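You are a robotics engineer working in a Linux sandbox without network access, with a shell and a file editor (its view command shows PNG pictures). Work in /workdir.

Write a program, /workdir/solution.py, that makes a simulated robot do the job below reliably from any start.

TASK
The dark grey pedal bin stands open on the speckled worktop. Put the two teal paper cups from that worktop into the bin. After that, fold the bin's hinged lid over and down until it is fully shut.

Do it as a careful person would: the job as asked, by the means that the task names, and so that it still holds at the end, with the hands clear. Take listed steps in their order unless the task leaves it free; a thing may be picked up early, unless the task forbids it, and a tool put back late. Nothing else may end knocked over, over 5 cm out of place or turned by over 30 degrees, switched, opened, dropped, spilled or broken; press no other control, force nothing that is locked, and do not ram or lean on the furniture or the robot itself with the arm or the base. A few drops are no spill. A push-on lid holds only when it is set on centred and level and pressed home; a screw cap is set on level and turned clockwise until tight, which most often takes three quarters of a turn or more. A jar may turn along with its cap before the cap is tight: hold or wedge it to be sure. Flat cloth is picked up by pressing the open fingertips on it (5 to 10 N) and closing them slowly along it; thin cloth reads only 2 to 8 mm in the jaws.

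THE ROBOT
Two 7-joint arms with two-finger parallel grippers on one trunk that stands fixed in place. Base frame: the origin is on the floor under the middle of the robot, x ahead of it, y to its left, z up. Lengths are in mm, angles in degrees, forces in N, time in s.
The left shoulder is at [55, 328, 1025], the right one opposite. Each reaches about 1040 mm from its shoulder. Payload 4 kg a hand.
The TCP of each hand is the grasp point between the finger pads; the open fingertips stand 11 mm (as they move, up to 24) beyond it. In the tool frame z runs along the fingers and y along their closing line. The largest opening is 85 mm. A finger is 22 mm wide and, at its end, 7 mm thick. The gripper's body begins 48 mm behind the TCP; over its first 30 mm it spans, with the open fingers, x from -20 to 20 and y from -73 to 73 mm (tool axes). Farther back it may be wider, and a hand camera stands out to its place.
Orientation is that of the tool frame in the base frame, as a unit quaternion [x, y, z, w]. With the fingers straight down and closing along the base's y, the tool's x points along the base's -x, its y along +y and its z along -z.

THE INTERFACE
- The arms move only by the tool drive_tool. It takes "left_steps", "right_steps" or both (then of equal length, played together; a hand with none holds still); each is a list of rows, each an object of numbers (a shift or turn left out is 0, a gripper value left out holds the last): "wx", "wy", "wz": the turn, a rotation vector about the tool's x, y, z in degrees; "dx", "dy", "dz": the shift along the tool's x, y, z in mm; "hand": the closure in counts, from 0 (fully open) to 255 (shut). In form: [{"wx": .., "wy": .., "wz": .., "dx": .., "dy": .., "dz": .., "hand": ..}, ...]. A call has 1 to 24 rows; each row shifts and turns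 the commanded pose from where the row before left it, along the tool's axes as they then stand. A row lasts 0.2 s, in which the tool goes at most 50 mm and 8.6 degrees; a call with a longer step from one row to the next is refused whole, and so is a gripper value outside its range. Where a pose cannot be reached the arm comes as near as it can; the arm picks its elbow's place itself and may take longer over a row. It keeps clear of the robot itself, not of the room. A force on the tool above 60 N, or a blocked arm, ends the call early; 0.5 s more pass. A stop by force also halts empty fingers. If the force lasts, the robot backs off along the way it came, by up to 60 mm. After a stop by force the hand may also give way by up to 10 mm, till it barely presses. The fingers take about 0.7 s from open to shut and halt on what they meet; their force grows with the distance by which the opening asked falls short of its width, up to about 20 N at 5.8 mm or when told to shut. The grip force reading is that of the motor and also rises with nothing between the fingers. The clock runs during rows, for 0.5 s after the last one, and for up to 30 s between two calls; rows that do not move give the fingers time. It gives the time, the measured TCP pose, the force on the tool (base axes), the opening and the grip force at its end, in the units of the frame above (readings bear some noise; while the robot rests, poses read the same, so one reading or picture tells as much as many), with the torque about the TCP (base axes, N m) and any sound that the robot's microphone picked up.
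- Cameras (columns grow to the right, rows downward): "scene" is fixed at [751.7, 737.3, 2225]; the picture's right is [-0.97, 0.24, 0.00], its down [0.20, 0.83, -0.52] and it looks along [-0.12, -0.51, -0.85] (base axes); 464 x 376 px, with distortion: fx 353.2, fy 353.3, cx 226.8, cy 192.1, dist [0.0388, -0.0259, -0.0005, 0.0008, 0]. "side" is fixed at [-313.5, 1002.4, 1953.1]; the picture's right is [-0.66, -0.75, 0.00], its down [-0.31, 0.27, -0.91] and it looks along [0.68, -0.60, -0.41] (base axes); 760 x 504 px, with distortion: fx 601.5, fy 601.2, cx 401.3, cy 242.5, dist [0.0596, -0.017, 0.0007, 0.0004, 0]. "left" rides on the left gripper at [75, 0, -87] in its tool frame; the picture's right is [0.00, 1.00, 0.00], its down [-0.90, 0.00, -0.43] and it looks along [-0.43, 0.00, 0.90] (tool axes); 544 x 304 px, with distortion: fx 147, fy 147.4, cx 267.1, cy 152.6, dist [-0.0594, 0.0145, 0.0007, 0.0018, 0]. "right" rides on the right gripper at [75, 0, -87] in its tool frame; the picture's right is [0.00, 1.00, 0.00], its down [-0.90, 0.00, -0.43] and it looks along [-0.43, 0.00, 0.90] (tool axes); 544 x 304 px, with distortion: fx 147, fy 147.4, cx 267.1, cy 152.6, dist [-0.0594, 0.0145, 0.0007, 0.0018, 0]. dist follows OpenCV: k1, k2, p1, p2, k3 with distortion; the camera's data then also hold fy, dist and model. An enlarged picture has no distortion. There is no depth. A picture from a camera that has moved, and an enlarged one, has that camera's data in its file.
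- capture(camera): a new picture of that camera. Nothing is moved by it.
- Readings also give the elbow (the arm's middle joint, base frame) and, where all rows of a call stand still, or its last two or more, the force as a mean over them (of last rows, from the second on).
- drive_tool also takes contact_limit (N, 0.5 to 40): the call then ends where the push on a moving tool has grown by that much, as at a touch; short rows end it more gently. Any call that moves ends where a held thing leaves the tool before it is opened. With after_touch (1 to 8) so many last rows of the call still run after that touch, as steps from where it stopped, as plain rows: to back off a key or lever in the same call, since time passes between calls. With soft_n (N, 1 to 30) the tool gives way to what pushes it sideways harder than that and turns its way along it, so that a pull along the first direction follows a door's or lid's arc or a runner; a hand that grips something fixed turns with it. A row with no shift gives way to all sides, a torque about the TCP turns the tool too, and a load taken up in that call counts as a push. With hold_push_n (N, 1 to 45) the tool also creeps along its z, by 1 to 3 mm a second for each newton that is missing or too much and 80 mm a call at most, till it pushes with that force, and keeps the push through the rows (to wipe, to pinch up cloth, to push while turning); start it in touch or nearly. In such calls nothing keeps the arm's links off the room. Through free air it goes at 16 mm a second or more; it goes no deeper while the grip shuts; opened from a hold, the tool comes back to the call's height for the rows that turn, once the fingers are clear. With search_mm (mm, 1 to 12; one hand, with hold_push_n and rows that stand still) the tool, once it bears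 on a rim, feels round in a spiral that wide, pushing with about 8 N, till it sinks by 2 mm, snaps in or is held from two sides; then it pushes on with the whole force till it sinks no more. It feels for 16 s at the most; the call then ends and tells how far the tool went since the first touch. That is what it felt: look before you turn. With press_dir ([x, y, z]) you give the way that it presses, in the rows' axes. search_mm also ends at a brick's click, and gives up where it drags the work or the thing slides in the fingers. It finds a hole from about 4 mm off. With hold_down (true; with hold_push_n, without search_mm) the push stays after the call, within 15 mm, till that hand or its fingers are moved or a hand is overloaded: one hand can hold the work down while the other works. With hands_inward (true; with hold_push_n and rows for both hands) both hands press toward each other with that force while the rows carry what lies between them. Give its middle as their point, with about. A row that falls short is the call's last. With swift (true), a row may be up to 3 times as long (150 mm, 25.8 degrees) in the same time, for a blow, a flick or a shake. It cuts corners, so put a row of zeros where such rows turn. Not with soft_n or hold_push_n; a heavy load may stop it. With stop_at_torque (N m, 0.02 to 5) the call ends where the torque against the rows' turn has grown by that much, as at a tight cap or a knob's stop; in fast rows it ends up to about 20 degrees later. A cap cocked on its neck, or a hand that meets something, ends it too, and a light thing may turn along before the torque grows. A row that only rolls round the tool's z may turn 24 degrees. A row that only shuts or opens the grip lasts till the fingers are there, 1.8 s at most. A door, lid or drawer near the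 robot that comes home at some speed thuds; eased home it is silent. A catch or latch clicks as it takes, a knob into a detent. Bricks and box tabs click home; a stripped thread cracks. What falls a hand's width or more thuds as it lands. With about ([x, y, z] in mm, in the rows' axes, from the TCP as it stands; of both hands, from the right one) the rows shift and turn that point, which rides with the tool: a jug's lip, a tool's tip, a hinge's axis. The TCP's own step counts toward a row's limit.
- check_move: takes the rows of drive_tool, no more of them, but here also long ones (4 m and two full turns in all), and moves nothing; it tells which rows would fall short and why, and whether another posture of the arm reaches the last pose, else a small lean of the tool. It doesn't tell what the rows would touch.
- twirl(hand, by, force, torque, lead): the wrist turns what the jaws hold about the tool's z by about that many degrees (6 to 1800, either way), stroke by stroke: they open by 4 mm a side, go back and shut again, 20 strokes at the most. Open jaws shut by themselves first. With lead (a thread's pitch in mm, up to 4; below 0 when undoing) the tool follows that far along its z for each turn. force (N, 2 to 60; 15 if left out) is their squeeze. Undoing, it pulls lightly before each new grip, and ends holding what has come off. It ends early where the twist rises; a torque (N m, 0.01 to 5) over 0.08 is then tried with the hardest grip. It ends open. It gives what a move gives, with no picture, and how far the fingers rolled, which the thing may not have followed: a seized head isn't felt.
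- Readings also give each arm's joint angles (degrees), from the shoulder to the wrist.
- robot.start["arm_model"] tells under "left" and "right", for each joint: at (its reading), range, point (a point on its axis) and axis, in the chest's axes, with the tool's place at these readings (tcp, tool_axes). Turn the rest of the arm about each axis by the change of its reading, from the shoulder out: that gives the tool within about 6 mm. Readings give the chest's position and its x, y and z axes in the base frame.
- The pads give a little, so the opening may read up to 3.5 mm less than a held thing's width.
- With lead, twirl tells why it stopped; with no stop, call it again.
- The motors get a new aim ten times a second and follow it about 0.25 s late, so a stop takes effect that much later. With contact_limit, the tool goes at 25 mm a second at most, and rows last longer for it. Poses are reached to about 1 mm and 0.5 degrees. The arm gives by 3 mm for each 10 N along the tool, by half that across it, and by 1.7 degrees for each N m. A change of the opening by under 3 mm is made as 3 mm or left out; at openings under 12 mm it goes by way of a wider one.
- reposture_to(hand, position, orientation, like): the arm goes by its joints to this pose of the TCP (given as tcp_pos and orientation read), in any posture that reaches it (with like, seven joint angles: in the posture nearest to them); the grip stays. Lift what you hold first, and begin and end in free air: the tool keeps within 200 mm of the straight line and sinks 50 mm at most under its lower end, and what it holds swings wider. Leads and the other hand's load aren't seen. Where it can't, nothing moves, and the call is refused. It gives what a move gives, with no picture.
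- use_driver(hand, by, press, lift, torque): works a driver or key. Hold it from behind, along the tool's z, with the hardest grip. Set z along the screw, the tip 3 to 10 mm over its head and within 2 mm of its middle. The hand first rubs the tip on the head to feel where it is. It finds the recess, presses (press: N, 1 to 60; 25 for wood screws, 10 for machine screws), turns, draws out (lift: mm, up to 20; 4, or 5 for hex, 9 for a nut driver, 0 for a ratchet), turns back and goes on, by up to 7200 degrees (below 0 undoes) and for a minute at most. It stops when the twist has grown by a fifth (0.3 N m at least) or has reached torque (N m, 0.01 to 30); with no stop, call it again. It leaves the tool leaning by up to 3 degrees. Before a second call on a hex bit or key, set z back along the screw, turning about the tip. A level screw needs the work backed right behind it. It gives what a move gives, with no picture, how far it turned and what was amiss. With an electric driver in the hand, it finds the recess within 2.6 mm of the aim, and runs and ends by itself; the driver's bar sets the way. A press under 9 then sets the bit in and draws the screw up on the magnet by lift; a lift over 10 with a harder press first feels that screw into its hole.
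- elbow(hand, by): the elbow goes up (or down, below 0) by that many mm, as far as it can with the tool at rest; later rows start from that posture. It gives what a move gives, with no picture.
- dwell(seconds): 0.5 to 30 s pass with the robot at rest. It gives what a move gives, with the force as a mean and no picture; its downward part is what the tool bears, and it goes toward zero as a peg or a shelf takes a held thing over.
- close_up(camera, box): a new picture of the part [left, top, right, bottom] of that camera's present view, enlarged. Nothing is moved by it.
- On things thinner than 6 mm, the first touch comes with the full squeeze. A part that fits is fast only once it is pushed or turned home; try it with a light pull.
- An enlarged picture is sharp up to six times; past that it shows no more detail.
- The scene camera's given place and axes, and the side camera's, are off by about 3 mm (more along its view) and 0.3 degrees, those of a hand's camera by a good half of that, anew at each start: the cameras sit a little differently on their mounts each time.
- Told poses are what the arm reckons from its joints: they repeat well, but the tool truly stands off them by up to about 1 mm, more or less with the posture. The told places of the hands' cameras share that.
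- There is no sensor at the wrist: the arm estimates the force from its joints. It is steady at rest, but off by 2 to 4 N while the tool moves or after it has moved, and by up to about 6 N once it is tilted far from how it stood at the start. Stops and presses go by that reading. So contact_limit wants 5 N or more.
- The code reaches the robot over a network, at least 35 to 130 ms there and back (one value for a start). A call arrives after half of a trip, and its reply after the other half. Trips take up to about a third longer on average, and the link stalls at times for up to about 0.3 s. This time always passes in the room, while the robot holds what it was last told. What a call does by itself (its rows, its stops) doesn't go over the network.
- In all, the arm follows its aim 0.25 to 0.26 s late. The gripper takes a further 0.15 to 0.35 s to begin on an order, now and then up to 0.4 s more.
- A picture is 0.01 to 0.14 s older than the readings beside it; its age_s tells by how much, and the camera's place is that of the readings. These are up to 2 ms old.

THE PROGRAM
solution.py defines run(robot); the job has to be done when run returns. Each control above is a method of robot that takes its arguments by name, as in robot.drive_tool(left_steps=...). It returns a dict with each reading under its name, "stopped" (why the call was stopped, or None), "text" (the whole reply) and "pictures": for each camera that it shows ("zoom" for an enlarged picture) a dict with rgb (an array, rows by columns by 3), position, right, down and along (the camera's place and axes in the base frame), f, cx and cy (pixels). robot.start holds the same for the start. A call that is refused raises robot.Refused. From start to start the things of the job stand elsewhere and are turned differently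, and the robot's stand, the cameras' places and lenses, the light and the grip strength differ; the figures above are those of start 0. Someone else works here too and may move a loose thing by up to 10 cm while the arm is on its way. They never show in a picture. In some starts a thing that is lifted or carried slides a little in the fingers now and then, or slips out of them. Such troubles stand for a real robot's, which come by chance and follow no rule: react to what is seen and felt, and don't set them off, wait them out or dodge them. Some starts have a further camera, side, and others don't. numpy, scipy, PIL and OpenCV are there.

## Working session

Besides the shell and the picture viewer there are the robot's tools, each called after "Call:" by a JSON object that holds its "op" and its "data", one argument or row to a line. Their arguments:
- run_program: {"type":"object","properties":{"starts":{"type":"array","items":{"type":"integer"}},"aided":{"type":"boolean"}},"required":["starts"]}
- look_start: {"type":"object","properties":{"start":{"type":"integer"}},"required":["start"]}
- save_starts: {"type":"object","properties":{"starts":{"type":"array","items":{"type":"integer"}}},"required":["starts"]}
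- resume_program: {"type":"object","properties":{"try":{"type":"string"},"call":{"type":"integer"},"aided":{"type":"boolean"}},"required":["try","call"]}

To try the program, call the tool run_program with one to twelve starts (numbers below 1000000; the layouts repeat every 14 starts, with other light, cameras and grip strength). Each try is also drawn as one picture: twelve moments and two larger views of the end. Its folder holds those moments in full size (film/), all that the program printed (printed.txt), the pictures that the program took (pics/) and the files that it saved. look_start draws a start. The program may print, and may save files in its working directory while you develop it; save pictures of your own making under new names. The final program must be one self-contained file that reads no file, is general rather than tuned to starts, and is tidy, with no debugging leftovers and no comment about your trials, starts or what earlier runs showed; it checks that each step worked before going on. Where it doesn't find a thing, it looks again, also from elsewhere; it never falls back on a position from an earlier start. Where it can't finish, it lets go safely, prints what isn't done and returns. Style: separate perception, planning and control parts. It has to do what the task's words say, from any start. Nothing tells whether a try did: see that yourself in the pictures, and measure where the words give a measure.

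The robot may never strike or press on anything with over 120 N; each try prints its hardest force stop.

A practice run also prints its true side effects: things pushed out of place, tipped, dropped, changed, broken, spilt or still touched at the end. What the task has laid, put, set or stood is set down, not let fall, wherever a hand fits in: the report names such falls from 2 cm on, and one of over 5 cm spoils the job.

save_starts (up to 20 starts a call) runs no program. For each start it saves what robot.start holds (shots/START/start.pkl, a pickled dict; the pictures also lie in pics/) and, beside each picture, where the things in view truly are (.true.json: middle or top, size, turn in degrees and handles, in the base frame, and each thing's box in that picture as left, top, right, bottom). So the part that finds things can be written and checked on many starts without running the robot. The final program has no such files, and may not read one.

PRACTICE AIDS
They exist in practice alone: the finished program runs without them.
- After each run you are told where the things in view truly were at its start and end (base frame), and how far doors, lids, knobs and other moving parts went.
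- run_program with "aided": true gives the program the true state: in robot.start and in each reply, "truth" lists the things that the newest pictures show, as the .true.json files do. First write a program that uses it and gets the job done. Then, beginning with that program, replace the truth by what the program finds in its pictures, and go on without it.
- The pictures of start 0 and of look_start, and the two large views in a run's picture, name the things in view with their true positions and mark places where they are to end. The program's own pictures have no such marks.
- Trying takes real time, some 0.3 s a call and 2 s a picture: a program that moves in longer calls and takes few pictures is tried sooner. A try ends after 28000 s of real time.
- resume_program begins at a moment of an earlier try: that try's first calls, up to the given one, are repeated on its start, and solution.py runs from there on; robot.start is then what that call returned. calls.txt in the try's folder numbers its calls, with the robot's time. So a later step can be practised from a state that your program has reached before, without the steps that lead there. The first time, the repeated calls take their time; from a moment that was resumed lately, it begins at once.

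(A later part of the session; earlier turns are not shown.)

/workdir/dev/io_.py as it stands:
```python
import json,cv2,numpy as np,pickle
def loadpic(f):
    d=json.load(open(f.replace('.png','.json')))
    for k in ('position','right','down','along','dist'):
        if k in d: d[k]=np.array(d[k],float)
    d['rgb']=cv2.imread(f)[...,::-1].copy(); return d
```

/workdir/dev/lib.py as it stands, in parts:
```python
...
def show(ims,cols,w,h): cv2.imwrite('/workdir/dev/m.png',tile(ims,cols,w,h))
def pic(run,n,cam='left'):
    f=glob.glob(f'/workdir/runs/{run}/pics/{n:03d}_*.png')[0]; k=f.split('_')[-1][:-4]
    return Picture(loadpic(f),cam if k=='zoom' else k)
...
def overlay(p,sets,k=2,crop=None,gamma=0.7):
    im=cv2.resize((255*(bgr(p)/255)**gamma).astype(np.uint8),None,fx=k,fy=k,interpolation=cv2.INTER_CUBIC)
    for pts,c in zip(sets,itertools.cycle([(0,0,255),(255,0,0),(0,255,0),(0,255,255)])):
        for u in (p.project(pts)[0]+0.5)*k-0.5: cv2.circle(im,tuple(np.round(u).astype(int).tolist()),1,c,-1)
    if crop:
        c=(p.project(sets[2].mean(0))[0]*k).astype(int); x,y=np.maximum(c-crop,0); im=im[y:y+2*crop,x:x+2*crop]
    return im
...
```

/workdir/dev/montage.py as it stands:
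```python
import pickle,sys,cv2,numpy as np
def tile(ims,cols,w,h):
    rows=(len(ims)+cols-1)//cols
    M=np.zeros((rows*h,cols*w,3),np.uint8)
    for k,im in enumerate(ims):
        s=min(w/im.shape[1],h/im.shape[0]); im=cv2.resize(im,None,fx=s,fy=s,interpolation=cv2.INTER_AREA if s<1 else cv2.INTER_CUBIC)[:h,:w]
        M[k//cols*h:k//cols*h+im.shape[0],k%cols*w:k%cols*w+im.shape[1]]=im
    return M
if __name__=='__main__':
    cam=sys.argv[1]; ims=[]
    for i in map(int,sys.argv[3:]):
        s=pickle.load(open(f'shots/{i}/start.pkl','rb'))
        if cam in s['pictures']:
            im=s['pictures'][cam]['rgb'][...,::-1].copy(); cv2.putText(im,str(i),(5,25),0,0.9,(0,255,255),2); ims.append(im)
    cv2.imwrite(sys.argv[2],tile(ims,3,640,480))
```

```bash
cd /workdir; cat src/40_job.py dev/trace.py dev/lib.py dev/v.py dev/mk.sh
```

```text
CUP_COUNT = 2
LOOKOUTS = ((340, -340), (620, -620), (110, -520), (520, -110))  # y of the left and the right hand


class Job:
    """The steps of the job, and what is known of the room."""

    def __init__(self, robot):
        self.robot = robot
        self.eyes = Eyes(robot)
        self.hands = {name: Hand(robot, name) for name in HANDS}
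        self.arms = {name: hand.arm for name, hand in self.hands.items()}
        self.homes = {}
        self.bin = self.worktop = self.route = None
        self.cups, self.binned = [], []
        self.relays = 0
        self.shut = False

    # ---- moving through free air ----

    def room(self, hand, cups=None):
        other = self.hands[HANDS[1 - HANDS.index(hand.name)]]
        clutter = self.worktop.clutter if self.worktop else None
        return Room(self.bin, self.cups if cups is None else cups, clutter, (other.body.place(other.q)[0], other.body.radii))

    def air(self, hand):
        """The room for travelling: high over the worktop, and close to the trunk while the bin is unknown."""
        def clutter(points):
            return np.minimum(points[..., 2] - WORKTOP_Z - 110, 460 - points[..., 0] if self.bin is None else np.inf)
        return replace(self.room(hand), clutter=clutter)

    def travel(self, hand, goal):
        if np.abs(goal - hand.q).max() < 0.5:
            return
        homes = [self.homes[hand.name]] if hand.name in self.homes else []
        path = plan_transfer(hand.body, self.air(hand), hand.q, goal, homes, self.worktop and self.worktop.inset)
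        if path is None:
            raise Trouble(f"the {hand.name} arm finds no clear way")
        hand.follow(path)

    def go_to_lookouts(self, ys):
        for hand, y in sorted(zip(self.hands.values(), ys), key=lambda pair: -abs(pair[1])):
            lookout = plan_lookout(hand.body, self.air(hand), y, self.homes.get(hand.name, hand.q))
            if lookout is not None and np.linalg.norm(lookout.position - hand.position) > 5:
                self.homes.setdefault(hand.name, lookout.hover)
                self.travel(hand, lookout.hover)

    # ---- looking ----

    def survey(self):
        """Find the bin and the cups outside it, from further places if the first does not show them."""
        missing = CUP_COUNT - len(self.binned)
        for ys in LOOKOUTS:
            self.go_to_lookouts(ys)
            views = self.eyes.views()
            self.bin = find_bin(views) or self.bin
            if self.bin is not None:
                cups, pictures = self.eyes.cups(views, self.bin)
                self.cups = cups[:missing]
                if self.cups:
                    between_them = (self.bin.xy + np.mean([cup.middle[:2] for cup in self.cups], 0)) / 2
                    pictures += self.eyes.close_ups(views, at_height(between_them, WORKTOP_Z), 260)
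                    self.worktop = Worktop(pictures, self.bin, self.cups)
                    self.go_to_lookouts(LOOKOUTS[0])
                    return
        raise Trouble("no bin is to be seen" if self.bin is None else "no cup is to be seen on the worktop")

    def look_at_bin(self):
        """Measure the bin afresh and tell how far that shifted it."""
        views = self.eyes.views()
        fits = [refine_bin(views, bin_) for bin_ in (self.bin, find_bin(views)) if bin_ is not None]
        before, self.bin = self.bin, max(fits, key=lambda fit: fit[1])[0]
        return np.linalg.norm(self.bin.pivot - before.pivot) + np.linalg.norm(self.bin.xy - before.xy)

    def look_at_cup(self, hand, cup):
        """The cup as the hand's camera shows it now; it has to be about where it was."""
        pictures = self.eyes.close_ups(self.eyes.views([hand.name]), cup.middle, 70)
        seen, score = fit_cup(pictures, cup.middle, 16) if pictures else (None, 0)
        if score < 0.3 or np.linalg.norm(seen.middle - cup.middle) > 20:
            raise Trouble("the cup is no longer where it was")
        return seen

    def look_at_load(self, hand):
        """Make sure that the cup is still held, and see how it sits."""
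        if not hand.gripping:
            raise Trouble("the cup has slipped out")
        pictures = self.eyes.close_ups(self.eyes.views([hand.name]), hand.load.carried_by(hand.position, hand.axes).middle, 70)
        load, score = fit_held_cup(pictures, hand.load, hand.position, hand.axes)
        if score > 0.3:
            hand.load = load

    # ---- the cups ----

    def planner(self):
        return RoutePlanner(self.arms, self.homes, Room(self.bin, self.binned), not self.binned)

    def fetch(self):
        """Pick up the cup with the easiest route."""
        self.survey()
        planner = self.planner()
        postures = {name: hand.q for name, hand in self.hands.items()}
        for cup in sorted(self.cups, key=lambda cup: np.linalg.norm(cup.middle[:2] - self.arms[planner.fillers[0]].shoulder[:2])):
            others = [other for other in self.cups if other is not cup]
            rooms = {name: self.room(hand, others) for name, hand in self.hands.items()}
            self.route = planner.route(cup, rooms, postures, self.worktop, self.relays < 2)
            if self.route:
                self.pick(self.hands[self.route.grasp.arm.name], cup, self.route.grasp)
                self.cups = others
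                return
        raise Trouble("no cup can be reached")

    def pick(self, hand, cup, grasp):
        hand.open_to(OPEN_WIDTH)
        self.travel(hand, grasp.hover)
        axes = grasp.axes
        for share in (0.45, 0.0):
            seen = self.look_at_cup(hand, cup)
            if seen.lying != cup.lying:
                raise Trouble("the cup rests otherwise than it seemed")
            if cup.lying:
                axes = turn(UP, azimuth_of(seen.axis) - azimuth_of(cup.axis)) @ axes
            cup = seen
            hand.feel_toward(grip_point(cup) + share * grasp.back, axes)
        hand.grip(2 * cup_radius((grip_point(cup) - cup.middle) @ cup.axis))
        hand.load = cup.seen_from(hand.position, hand.axes)
        hand.back_out()

    def deliver(self, hand):
        self.look_at_load(hand)
        if self.route.lowering is not None:
            self.put_in_bin(hand)
        else:
            self.put_on_worktop(hand)

    def put_on_worktop(self, hand):
        room = self.room(hand)
        put = plan_put_down(hand.arm, room, hand.load, self.route.spot, hand.q)
        if put is None:
            raise Trouble("the cup cannot be set down")
        self.travel(hand, put.hover)
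        self.look_at_load(hand)
        cup = hand.load.carried_by(put.position, put.axes)
        hand.feel_toward(put.position + UP * (WORKTOP_Z + 1 + cup_drop(cup.axis[2]) - cup.middle[2]), put.axes)
        self.cups.append(self.let_go(hand))
        self.relays += 1
        hand.back_out()

    def let_go(self, hand):
        cup, hand.load = hand.load.carried_by(hand.position, hand.axes), None
        hand.open_to(OPEN_WIDTH)
        return cup

    def lowering_for(self, hand, guess):
        """A way down into the bin for the cup as it is held now."""
        room = replace(self.room(hand, self.binned), clutter=None)
        for start in (guess, None):
            lowering = plan_lowering(hand.arm, hand.load, room, not self.binned, start)
            if lowering.possible:
                return lowering
        raise Trouble("the cup cannot be lowered into the bin as it is held")

    def put_in_bin(self, hand):
        lowering = self.lowering_for(hand, self.route.lowering.path)
        self.travel(hand, lowering.path[0])
        self.look_at_bin()
        self.look_at_load(hand)
        lowering = self.lowering_for(hand, lowering.path)
        self.travel(hand, lowering.path[0])
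        positions, frames = hand.arm.tool(lowering.path)
        for part in np.array_split(np.arange(1, len(positions)), 4):
            hand.feel_toward(positions[part], frames[part])
            self.note(hand, lowering, part[-1])
        cup = self.let_go(hand)
        self.binned.append(cup)
        self.relays = 0
        hand.back_out(keep=10)
        self.look_into_bin(hand)
        hand.back_out()
        self.look_into_bin(hand)

    def note(self, hand, lowering, k):
        pass

    def look_into_bin(self, hand):
        self.eyes.close_ups(self.eyes.views([hand.name]), at_height(self.bin.xy, BIN_FLOOR_Z + 30), 130)

    # ---- the lid ----

    def fold_lid(self):
        self.go_to_lookouts(LOOKOUTS[0])
        self.look_at_bin()
        folding = plan_folding(self.arms, {name: self.room(hand) for name, hand in self.hands.items()})
        if folding is None:
            raise Trouble("no hand can reach the lid")
        hand = self.hands[folding.arm.name]
        hand.open_to(CAGE_WIDTH)
        self.travel(hand, folding.path[0])
        self.look_at_bin()
        positions, frames = hand.arm.tool(folding.path)
        for part in np.array_split(np.arange(1, len(positions)), 6):
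            hand.glide(positions[part], frames[part], pace=5.0, touch=20)
            self.eyes.views([hand.name, "scene"])
        self.bin = replace(self.bin, lid=0.0)
        self.press_lid(hand)
        self.go_to_lookouts(LOOKOUTS[0])
        self.eyes.views()
        self.shut = True

    def press_lid(self, hand):
        hand.open_to(0.0)
        press = plan_press(hand.arm, self.room(hand), hand.q)
        self.travel(hand, press.hover)
        try:
            hand.feel_toward(press.position - 35 * UP, press.axes, touch=8)
        except Stopped as stop:
            print(stop)
        print("press", hand.position - press.position)
        hand.back_out()

    # ---- the whole ----

    def step(self):
        loaded = [hand for hand in self.hands.values() if hand.load is not None]
        if loaded:
            self.deliver(loaded[0])
        elif len(self.binned) < CUP_COUNT:
            self.fetch()
        else:
            self.fold_lid()

    def recover(self):
        for hand in self.hands.values():
            if hand.load is not None and not hand.gripping:
                hand.load = None
            if hand.load is None and hand.trail:
                hand.open_to(OPEN_WIDTH)
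            hand.back_out()


def run(robot):
    job = Job(robot)
    troubles = 0
    while not job.shut and troubles < 3:
        try:
            job.step()
        except Trouble as trouble:
            print(trouble)
            troubles += 1
            job.recover()
np.set_printoptions(precision=1,suppress=True,linewidth=170)
_T0=time.time()
def _wrap(cls,name,after):
    f=getattr(cls,name) if not isinstance(cls,dict) else cls[name]
    def g(*a,**k):
        t=time.process_time(); r=f(*a,**k); s=after(r,*a)
        if s is not None: print(f'[{_N[0]}] {name} {time.process_time()-t:.1f}s',s,flush=True)
        return r
    if isinstance(cls,dict): cls[name]=g
    else: setattr(cls,name,g)
_N=[0]
class _Counter:
    def __init__(s,r): s.r=r; s.start=r.start; s.Refused=r.Refused
    def __getattr__(s,n):
        def f(**k):
            _N[0]+=1; r=getattr(s.r,n)(**k)
            if 'heard' in r.get('text',''): print(f'[{_N[0]}]',[l for l in r['text'].split('\n') if 'heard' in l])
            return r
        return f
_c=lambda c:f'{c.middle} {np.round(c.axis,2).tolist()}'
G=globals()
_wrap(Job,'survey',lambda r,j:f'bin {j.bin.xy} {j.bin.hinge:.1f} cups {[c.middle[:2].round(1).tolist()+[round(float(c.axis[2]),1)] for c in j.cups]}')
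_wrap(Job,'look_at_bin',lambda r,j:f'{j.bin.xy} {j.bin.hinge:.1f} lid {j.bin.lid:.0f}')
_wrap(Job,'look_at_cup',lambda r,*a:_c(r))
_wrap(G,'fit_held_cup',lambda r,p,l,*a:f'{r[0].middle-l.middle} {angle_between(r[0].axis,l.axis):.0f}deg score {r[1]:.2f}')
_wrap(RoutePlanner,'route',lambda r,*a:r and f'{r.grasp.arm.name} lean {angle_between(r.grasp.axes[:,2],-UP):.0f} cost {r.grasp.cost:.0f} spot {r.spot}')
_wrap(Job,'lowering_for',lambda r,*a:f'clr {r.clearance:.1f} fall {r.fall:.1f} tilt {r.tilt:.0f}')
_wrap(Hand,'grip',lambda r,h,*a:f'w {h.width} f {h.squeeze}')
_wrap(G,'plan_folding',lambda r,*a:r and f'{r.arm.name} {r.cost:.0f}')
if hasattr(Job,'note'): Job.note=lambda j,h,l,k: print('   dq',h.q-l.path[k],'clr',Room(j.bin,j.binned).clearance(h.body,h.q,True).round(1),h.squeeze)
_run=run
def run(robot):
    _run(_Counter(robot)); print('real',round(time.time()-_T0),'cpu',round(time.process_time()))
import glob,json,pickle,time,sys,os
os.environ.setdefault('OPENBLAS_NUM_THREADS','1')
import numpy as np
np.set_printoptions(precision=1,suppress=True,linewidth=170)
exec(compile(''.join(open(f).read() for f in sorted(glob.glob('/workdir/src/*.py'))),'/workdir/dev/all.py','exec'))
open('/workdir/dev/all.py','w').write(''.join(open(f).read() for f in sorted(glob.glob('/workdir/src/*.py'))))
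DBG=os.environ.get("DBG")
def start(i): return pickle.load(open(f'/workdir/shots/{i}/start.pkl','rb'))
def truth(i):
    th={}
    for f in glob.glob(f'/workdir/shots/{i%14}/pics/*.true.json'):
        for t in json.load(open(f))['things']: th[t['name']+str(t['centre'])]=t
    b=[t for t in th.values() if t['name']=='pedal bin'][0]; l=[t for t in th.values() if t['name']=='pedal bin lid'][0]
    xy=np.array(b['centre'][:2])
    return Bin(xy,float(azimuth_of(np.array(l['pivot'][:2])-xy))),[Cup(np.array(t['centre']),UP.copy()) for k,t in sorted(th.items()) if t['name']=='spare paper cup']
import cv2
from io_ import loadpic
from montage import tile
SURV=[f'/workdir/runs/012_start{i}' for i in (14,16,17,19,20,21,22,23,24,25,26,27)]+['/workdir/runs/008_start1','/workdir/runs/008_start4']
def num(d): return int(d.split('start')[-1])
def pics(d,pat='*',first=0): return [Picture(loadpic(f),f.split('_')[-1][:-4]) for f in sorted(glob.glob(f'{d}/pics/{pat}.png')) if int(os.path.basename(f)[:3])>=first]
def bgr(p): return np.clip(p.rgb[...,::-1],0,255).astype(np.uint8).copy()
def show(ims,cols,w,h): cv2.imwrite('/workdir/dev/m.png',tile(ims,cols,w,h))
def pic(run,n,cam='left'):
    f=glob.glob(f'/workdir/runs/{run}/pics/{n:03d}_*.png')[0]; k=f.split('_')[-1][:-4]
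    return Picture(loadpic(f),cam if k=='zoom' else k)
def cup_rings(c):
    f=unit(np.cross(c.axis,[.6,.8,.01])); rad=AROUND[:,:1]*f+AROUND[:,1:2]*np.cross(c.axis,f)
    return [c.middle+s*c.axis+r*rad for s,r in ((CUP_HALF-1.5,CUP_LIP),(-CUP_HALF,CUP_FOOT),(CUP_BAND[0],cup_radius(CUP_BAND[0])),(CUP_BAND[1],cup_radius(CUP_BAND[1])))]
def overlay(p,sets,k=2,crop=None,gamma=0.7):
    im=cv2.resize((255*(bgr(p)/255)**gamma).astype(np.uint8),None,fx=k,fy=k,interpolation=cv2.INTER_CUBIC)
    for pts,c in zip(sets,itertools.cycle([(0,0,255),(255,0,0),(0,255,0),(0,255,255)])):
        for u in (p.project(pts)[0]+0.5)*k-0.5: cv2.circle(im,tuple(np.round(u).astype(int).tolist()),1,c,-1)
    if crop:
        c=(p.project(sets[2].mean(0))[0]*k).astype(int); x,y=np.maximum(c-crop,0); im=im[y:y+2*crop,x:x+2*crop]
    return im
def tool_of(p):
    A=p.axes@np.array([[0,1,0],[-.902,0,-.431],[-.431,0,.902]]); return p.position-A@[75,0,-87],A
import sys,glob,os,subprocess
d=glob.glob(f'/workdir/runs/{sys.argv[1]}')[0]; a,b=int(sys.argv[2]),int(sys.argv[3]); pat=sys.argv[4] if len(sys.argv)>4 else '*'
fs=[f for f in sorted(glob.glob(f'{d}/pics/{pat}.png')) if a<=int(os.path.basename(f).split('_')[0])<=b]
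n=len(fs); cols=3 if n<=9 else 4
subprocess.run(['python3','/workdir/dev/tile.py','/workdir/dev/m.png',str(cols),'480','290']+fs)
#!/bin/bash
cd /workdir; (cat src/*.py; if [ -n "$1" ]; then echo "import time,pickle"; cat "$@"; fi) > solution.py; python3 -m py_compile solution.py
```

```bash
cd /workdir/dev; ls ../runs/013_start9/pics | grep png | tr '\n' ' '; echo; ls ../runs/013_start12/pics | grep png | tr '\n' ' '; cat ../runs/013_start9/printed.txt | head -80; cat > t_s.py <<'E'
from lib import *
ims=[]
for run,ns in (('013_start9',(39,42,110,114,140,144)),('013_start12',(42,45,76,80,110,113))):
    for n in ns:
        p=pic(run,n); ims.append(overlay(p,[],1))
show(ims,3,544,304)
E
python3 t_s.py
```

```text
000_left.png 000_right.png 000_scene.png 000_side.png 017_left.png 018_right.png 019_scene.png 020_side.png 021_zoom.png 022_zoom.png 023_zoom.png 024_zoom.png 025_zoom.png 026_zoom.png 027_zoom.png 028_zoom.png 030_zoom.png 038_left.png 039_zoom.png 041_left.png 042_zoom.png 048_left.png 049_zoom.png 059_left.png 060_right.png 061_scene.png 062_side.png 063_left.png 064_zoom.png 080_left.png 081_zoom.png 085_left.png 086_zoom.png 093_left.png 094_right.png 095_scene.png 096_side.png 097_zoom.png 098_zoom.png 099_zoom.png 100_zoom.png 101_zoom.png 102_zoom.png 109_left.png 110_zoom.png 113_left.png 114_zoom.png 123_left.png 124_right.png 125_scene.png 126_side.png 127_zoom.png 128_zoom.png 129_zoom.png 130_zoom.png 131_zoom.png 132_zoom.png 139_left.png 140_zoom.png 143_left.png 144_zoom.png 153_left.png 154_right.png 155_scene.png 156_side.png 157_zoom.png 158_zoom.png 159_zoom.png 160_zoom.png 161_zoom.png 162_zoom.png 169_left.png 170_zoom.png 172_left.png 173_zoom.png 
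000_left.png 000_right.png 000_scene.png 000_side.png 020_left.png 021_right.png 022_scene.png 023_side.png 024_zoom.png 025_zoom.png 026_zoom.png 027_zoom.png 028_zoom.png 029_zoom.png 030_zoom.png 032_zoom.png 033_zoom.png 041_right.png 042_zoom.png 044_right.png 045_zoom.png 054_left.png 055_right.png 056_scene.png 057_side.png 058_zoom.png 059_zoom.png 060_zoom.png 061_zoom.png 062_zoom.png 063_zoom.png 064_zoom.png 066_zoom.png 067_zoom.png 075_right.png 076_zoom.png 079_right.png 080_zoom.png 088_left.png 089_right.png 090_scene.png 091_side.png 092_zoom.png 093_zoom.png 094_zoom.png 095_zoom.png 096_zoom.png 097_zoom.png 098_zoom.png 100_zoom.png 101_zoom.png 109_right.png 110_zoom.png 112_right.png 113_zoom.png [26] survey 5.9s bin [683.  131.8] 80.7 cups [[658.2, 433.6, 1.0], [655.6, 668.6, 1.0]]
[26] route 5.7s left lean 20 cost 8 spot None
[33] look_at_cup 0.3s [655.8 433.6 949. ] [0.0, 0.0, 1.0]
[36] look_at_cup 0.4s [655.4 433.6 949. ] [0.0, 0.0, 1.0]
[38] grip 0.0s w 58.8 f 4.5
[41] fit_held_cup 0.3s [-14.6   0.    8.3] 3deg score 0.41
[41] lowering_for 0.3s clr 17.8 fall 2.2 tilt 9
[52] look_at_bin 2.7s [682.7 132.4] 80.0 lid 94
[54] fit_held_cup 0.3s [-8.6  0.   4.6] 10deg score 0.54
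[54] lowering_for 0.2s clr 22.4 fall 2.0 tilt 6
   dq [-0.  -0.3  1.2 -0.1 -1.3  0.7  0.2] clr 56.2 3.4
   dq [ 0.2 -0.5  2.   0.1 -1.6  0.3  0.3] clr 31.7 3.5
   dq [ 0.7 -0.7  2.6  0.3 -1.8  0.5  0.5] clr 30.1 3.6
   dq [ 0.3 -0.2  1.2  0.3 -0.8  0.2  0.4] clr 21.5 3.2
[85] survey 4.2s bin [683.3 131.8] 80.9 cups [[655.9, 668.6, 1.0]]
[85] route 5.7s left lean 20 cost 9 spot None
[92] look_at_cup 0.3s [650.3 668.  949. ] [0.0, -0.0, 1.0]
the cup is no longer where it was
[112] survey 4.5s bin [683.3 131.8] 80.7 cups [[655.8, 668.6, 1.0]]
[112] route 6.1s left lean 20 cost 9 spot None
[119] look_at_cup 0.2s [650.2 668.  949. ] [0.0, -0.0, 1.0]
the cup is no longer where it was
[139] survey 3.8s bin [683.3 131.8] 80.9 cups [[655.4, 668.3, 1.0]]
[139] route 4.9s left lean 20 cost 9 spot None
[146] look_at_cup 0.3s [650.4 668.1 949. ] [0.0, -0.0, 1.0]
[149] look_at_cup 0.4s [655.6 663.5 939.9] [0.41, 0.9, 0.15]
the cup rests otherwise than it seemed
real 218 cpu 49
```

View /workdir/dev/m.png

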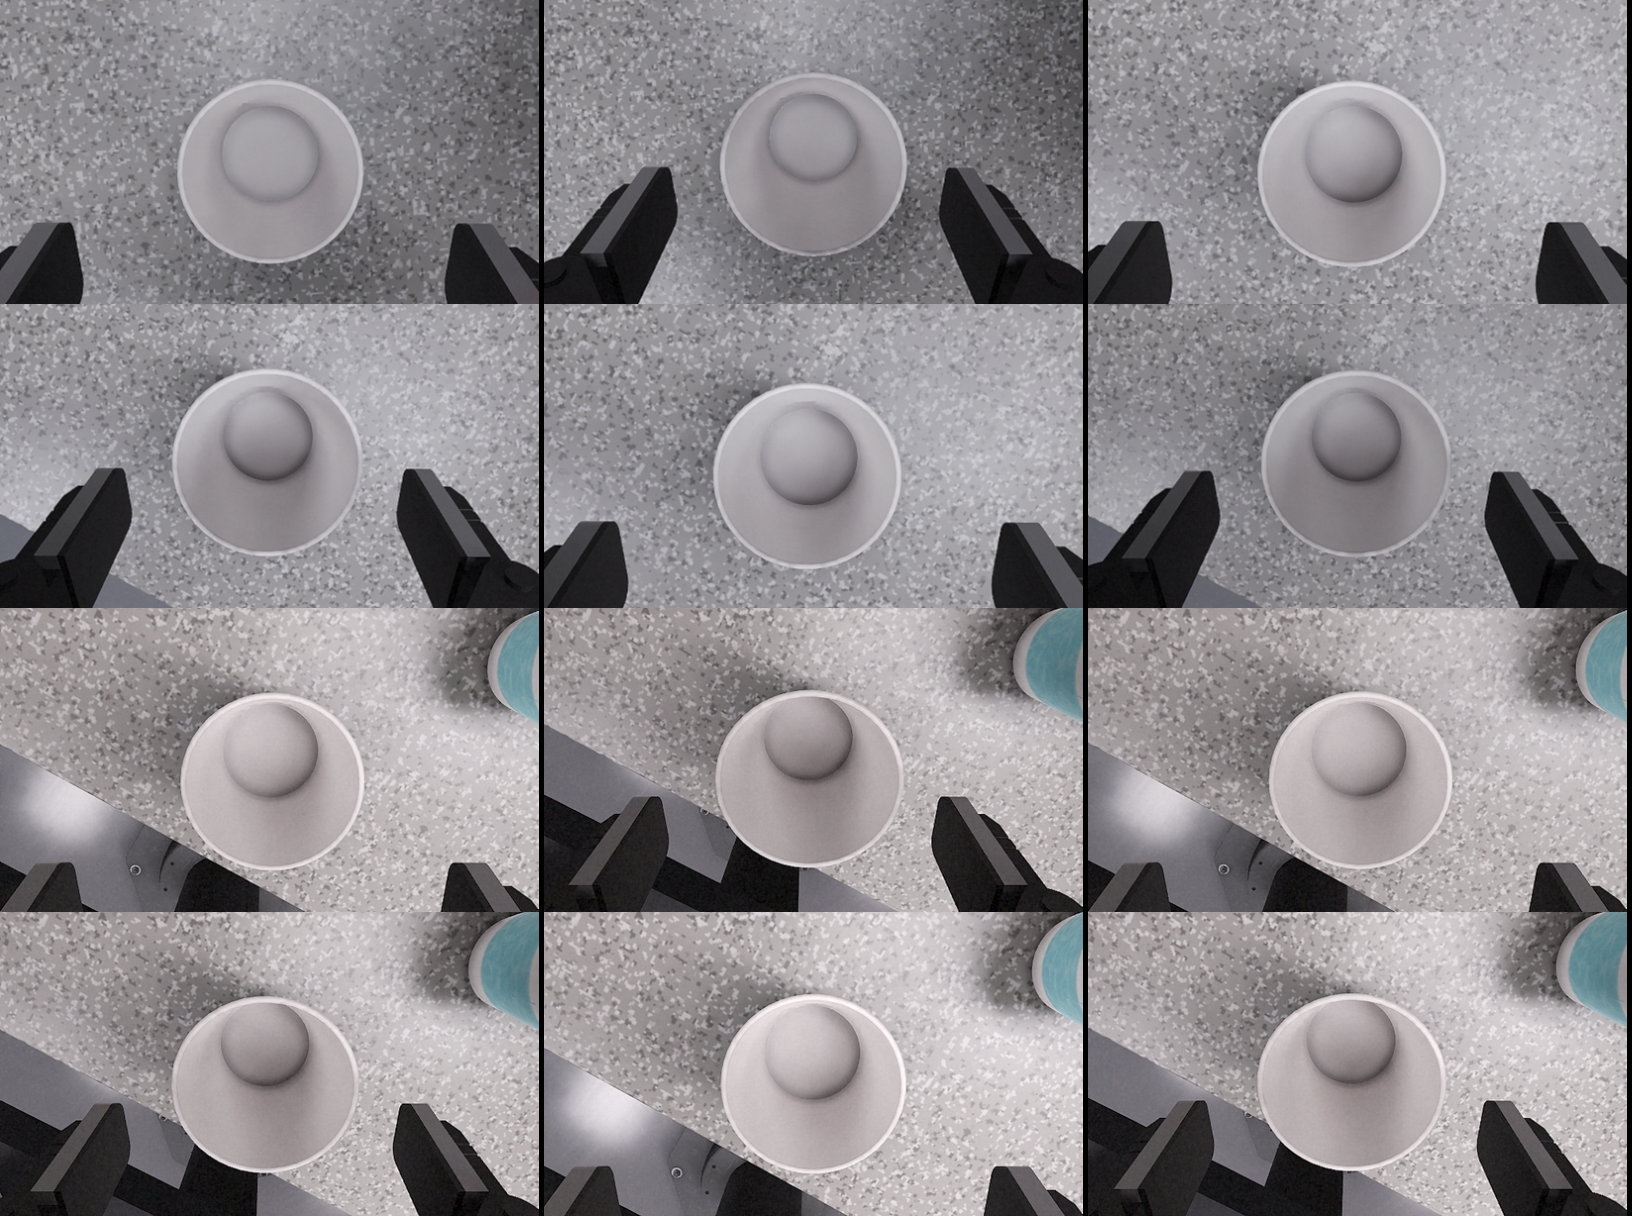

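```bash
cd /workdir/dev; cat > t_s.py <<'E'
from lib import *
ims=[]
for n in (48,49,63,64,80,81,85,86):
    p=pic('013_start9',n); ims.append(overlay(p,[],1))
show(ims,2,816,400)
E
python3 t_s.py; ls ../runs; grep -l "fit_held\|grip" ../runs/*/printed.txt
```

```text
002_start12
003_start2
004_start8
007_start1
007_start2
007_start9
008_start1
008_start12
008_start13
008_start2
008_start4
008_start9
009_start8
010_start12
011_start13
011_start6
012_start14
012_start16
012_start17
012_start19
012_start20
012_start21
012_start22
012_start23
012_start24
012_start25
012_start26
012_start27
013_start12
013_start9
../runs/002_start12/printed.txt
../runs/003_start2/printed.txt
../runs/004_start8/printed.txt
../runs/009_start8/printed.txt
../runs/013_start9/printed.txt
```

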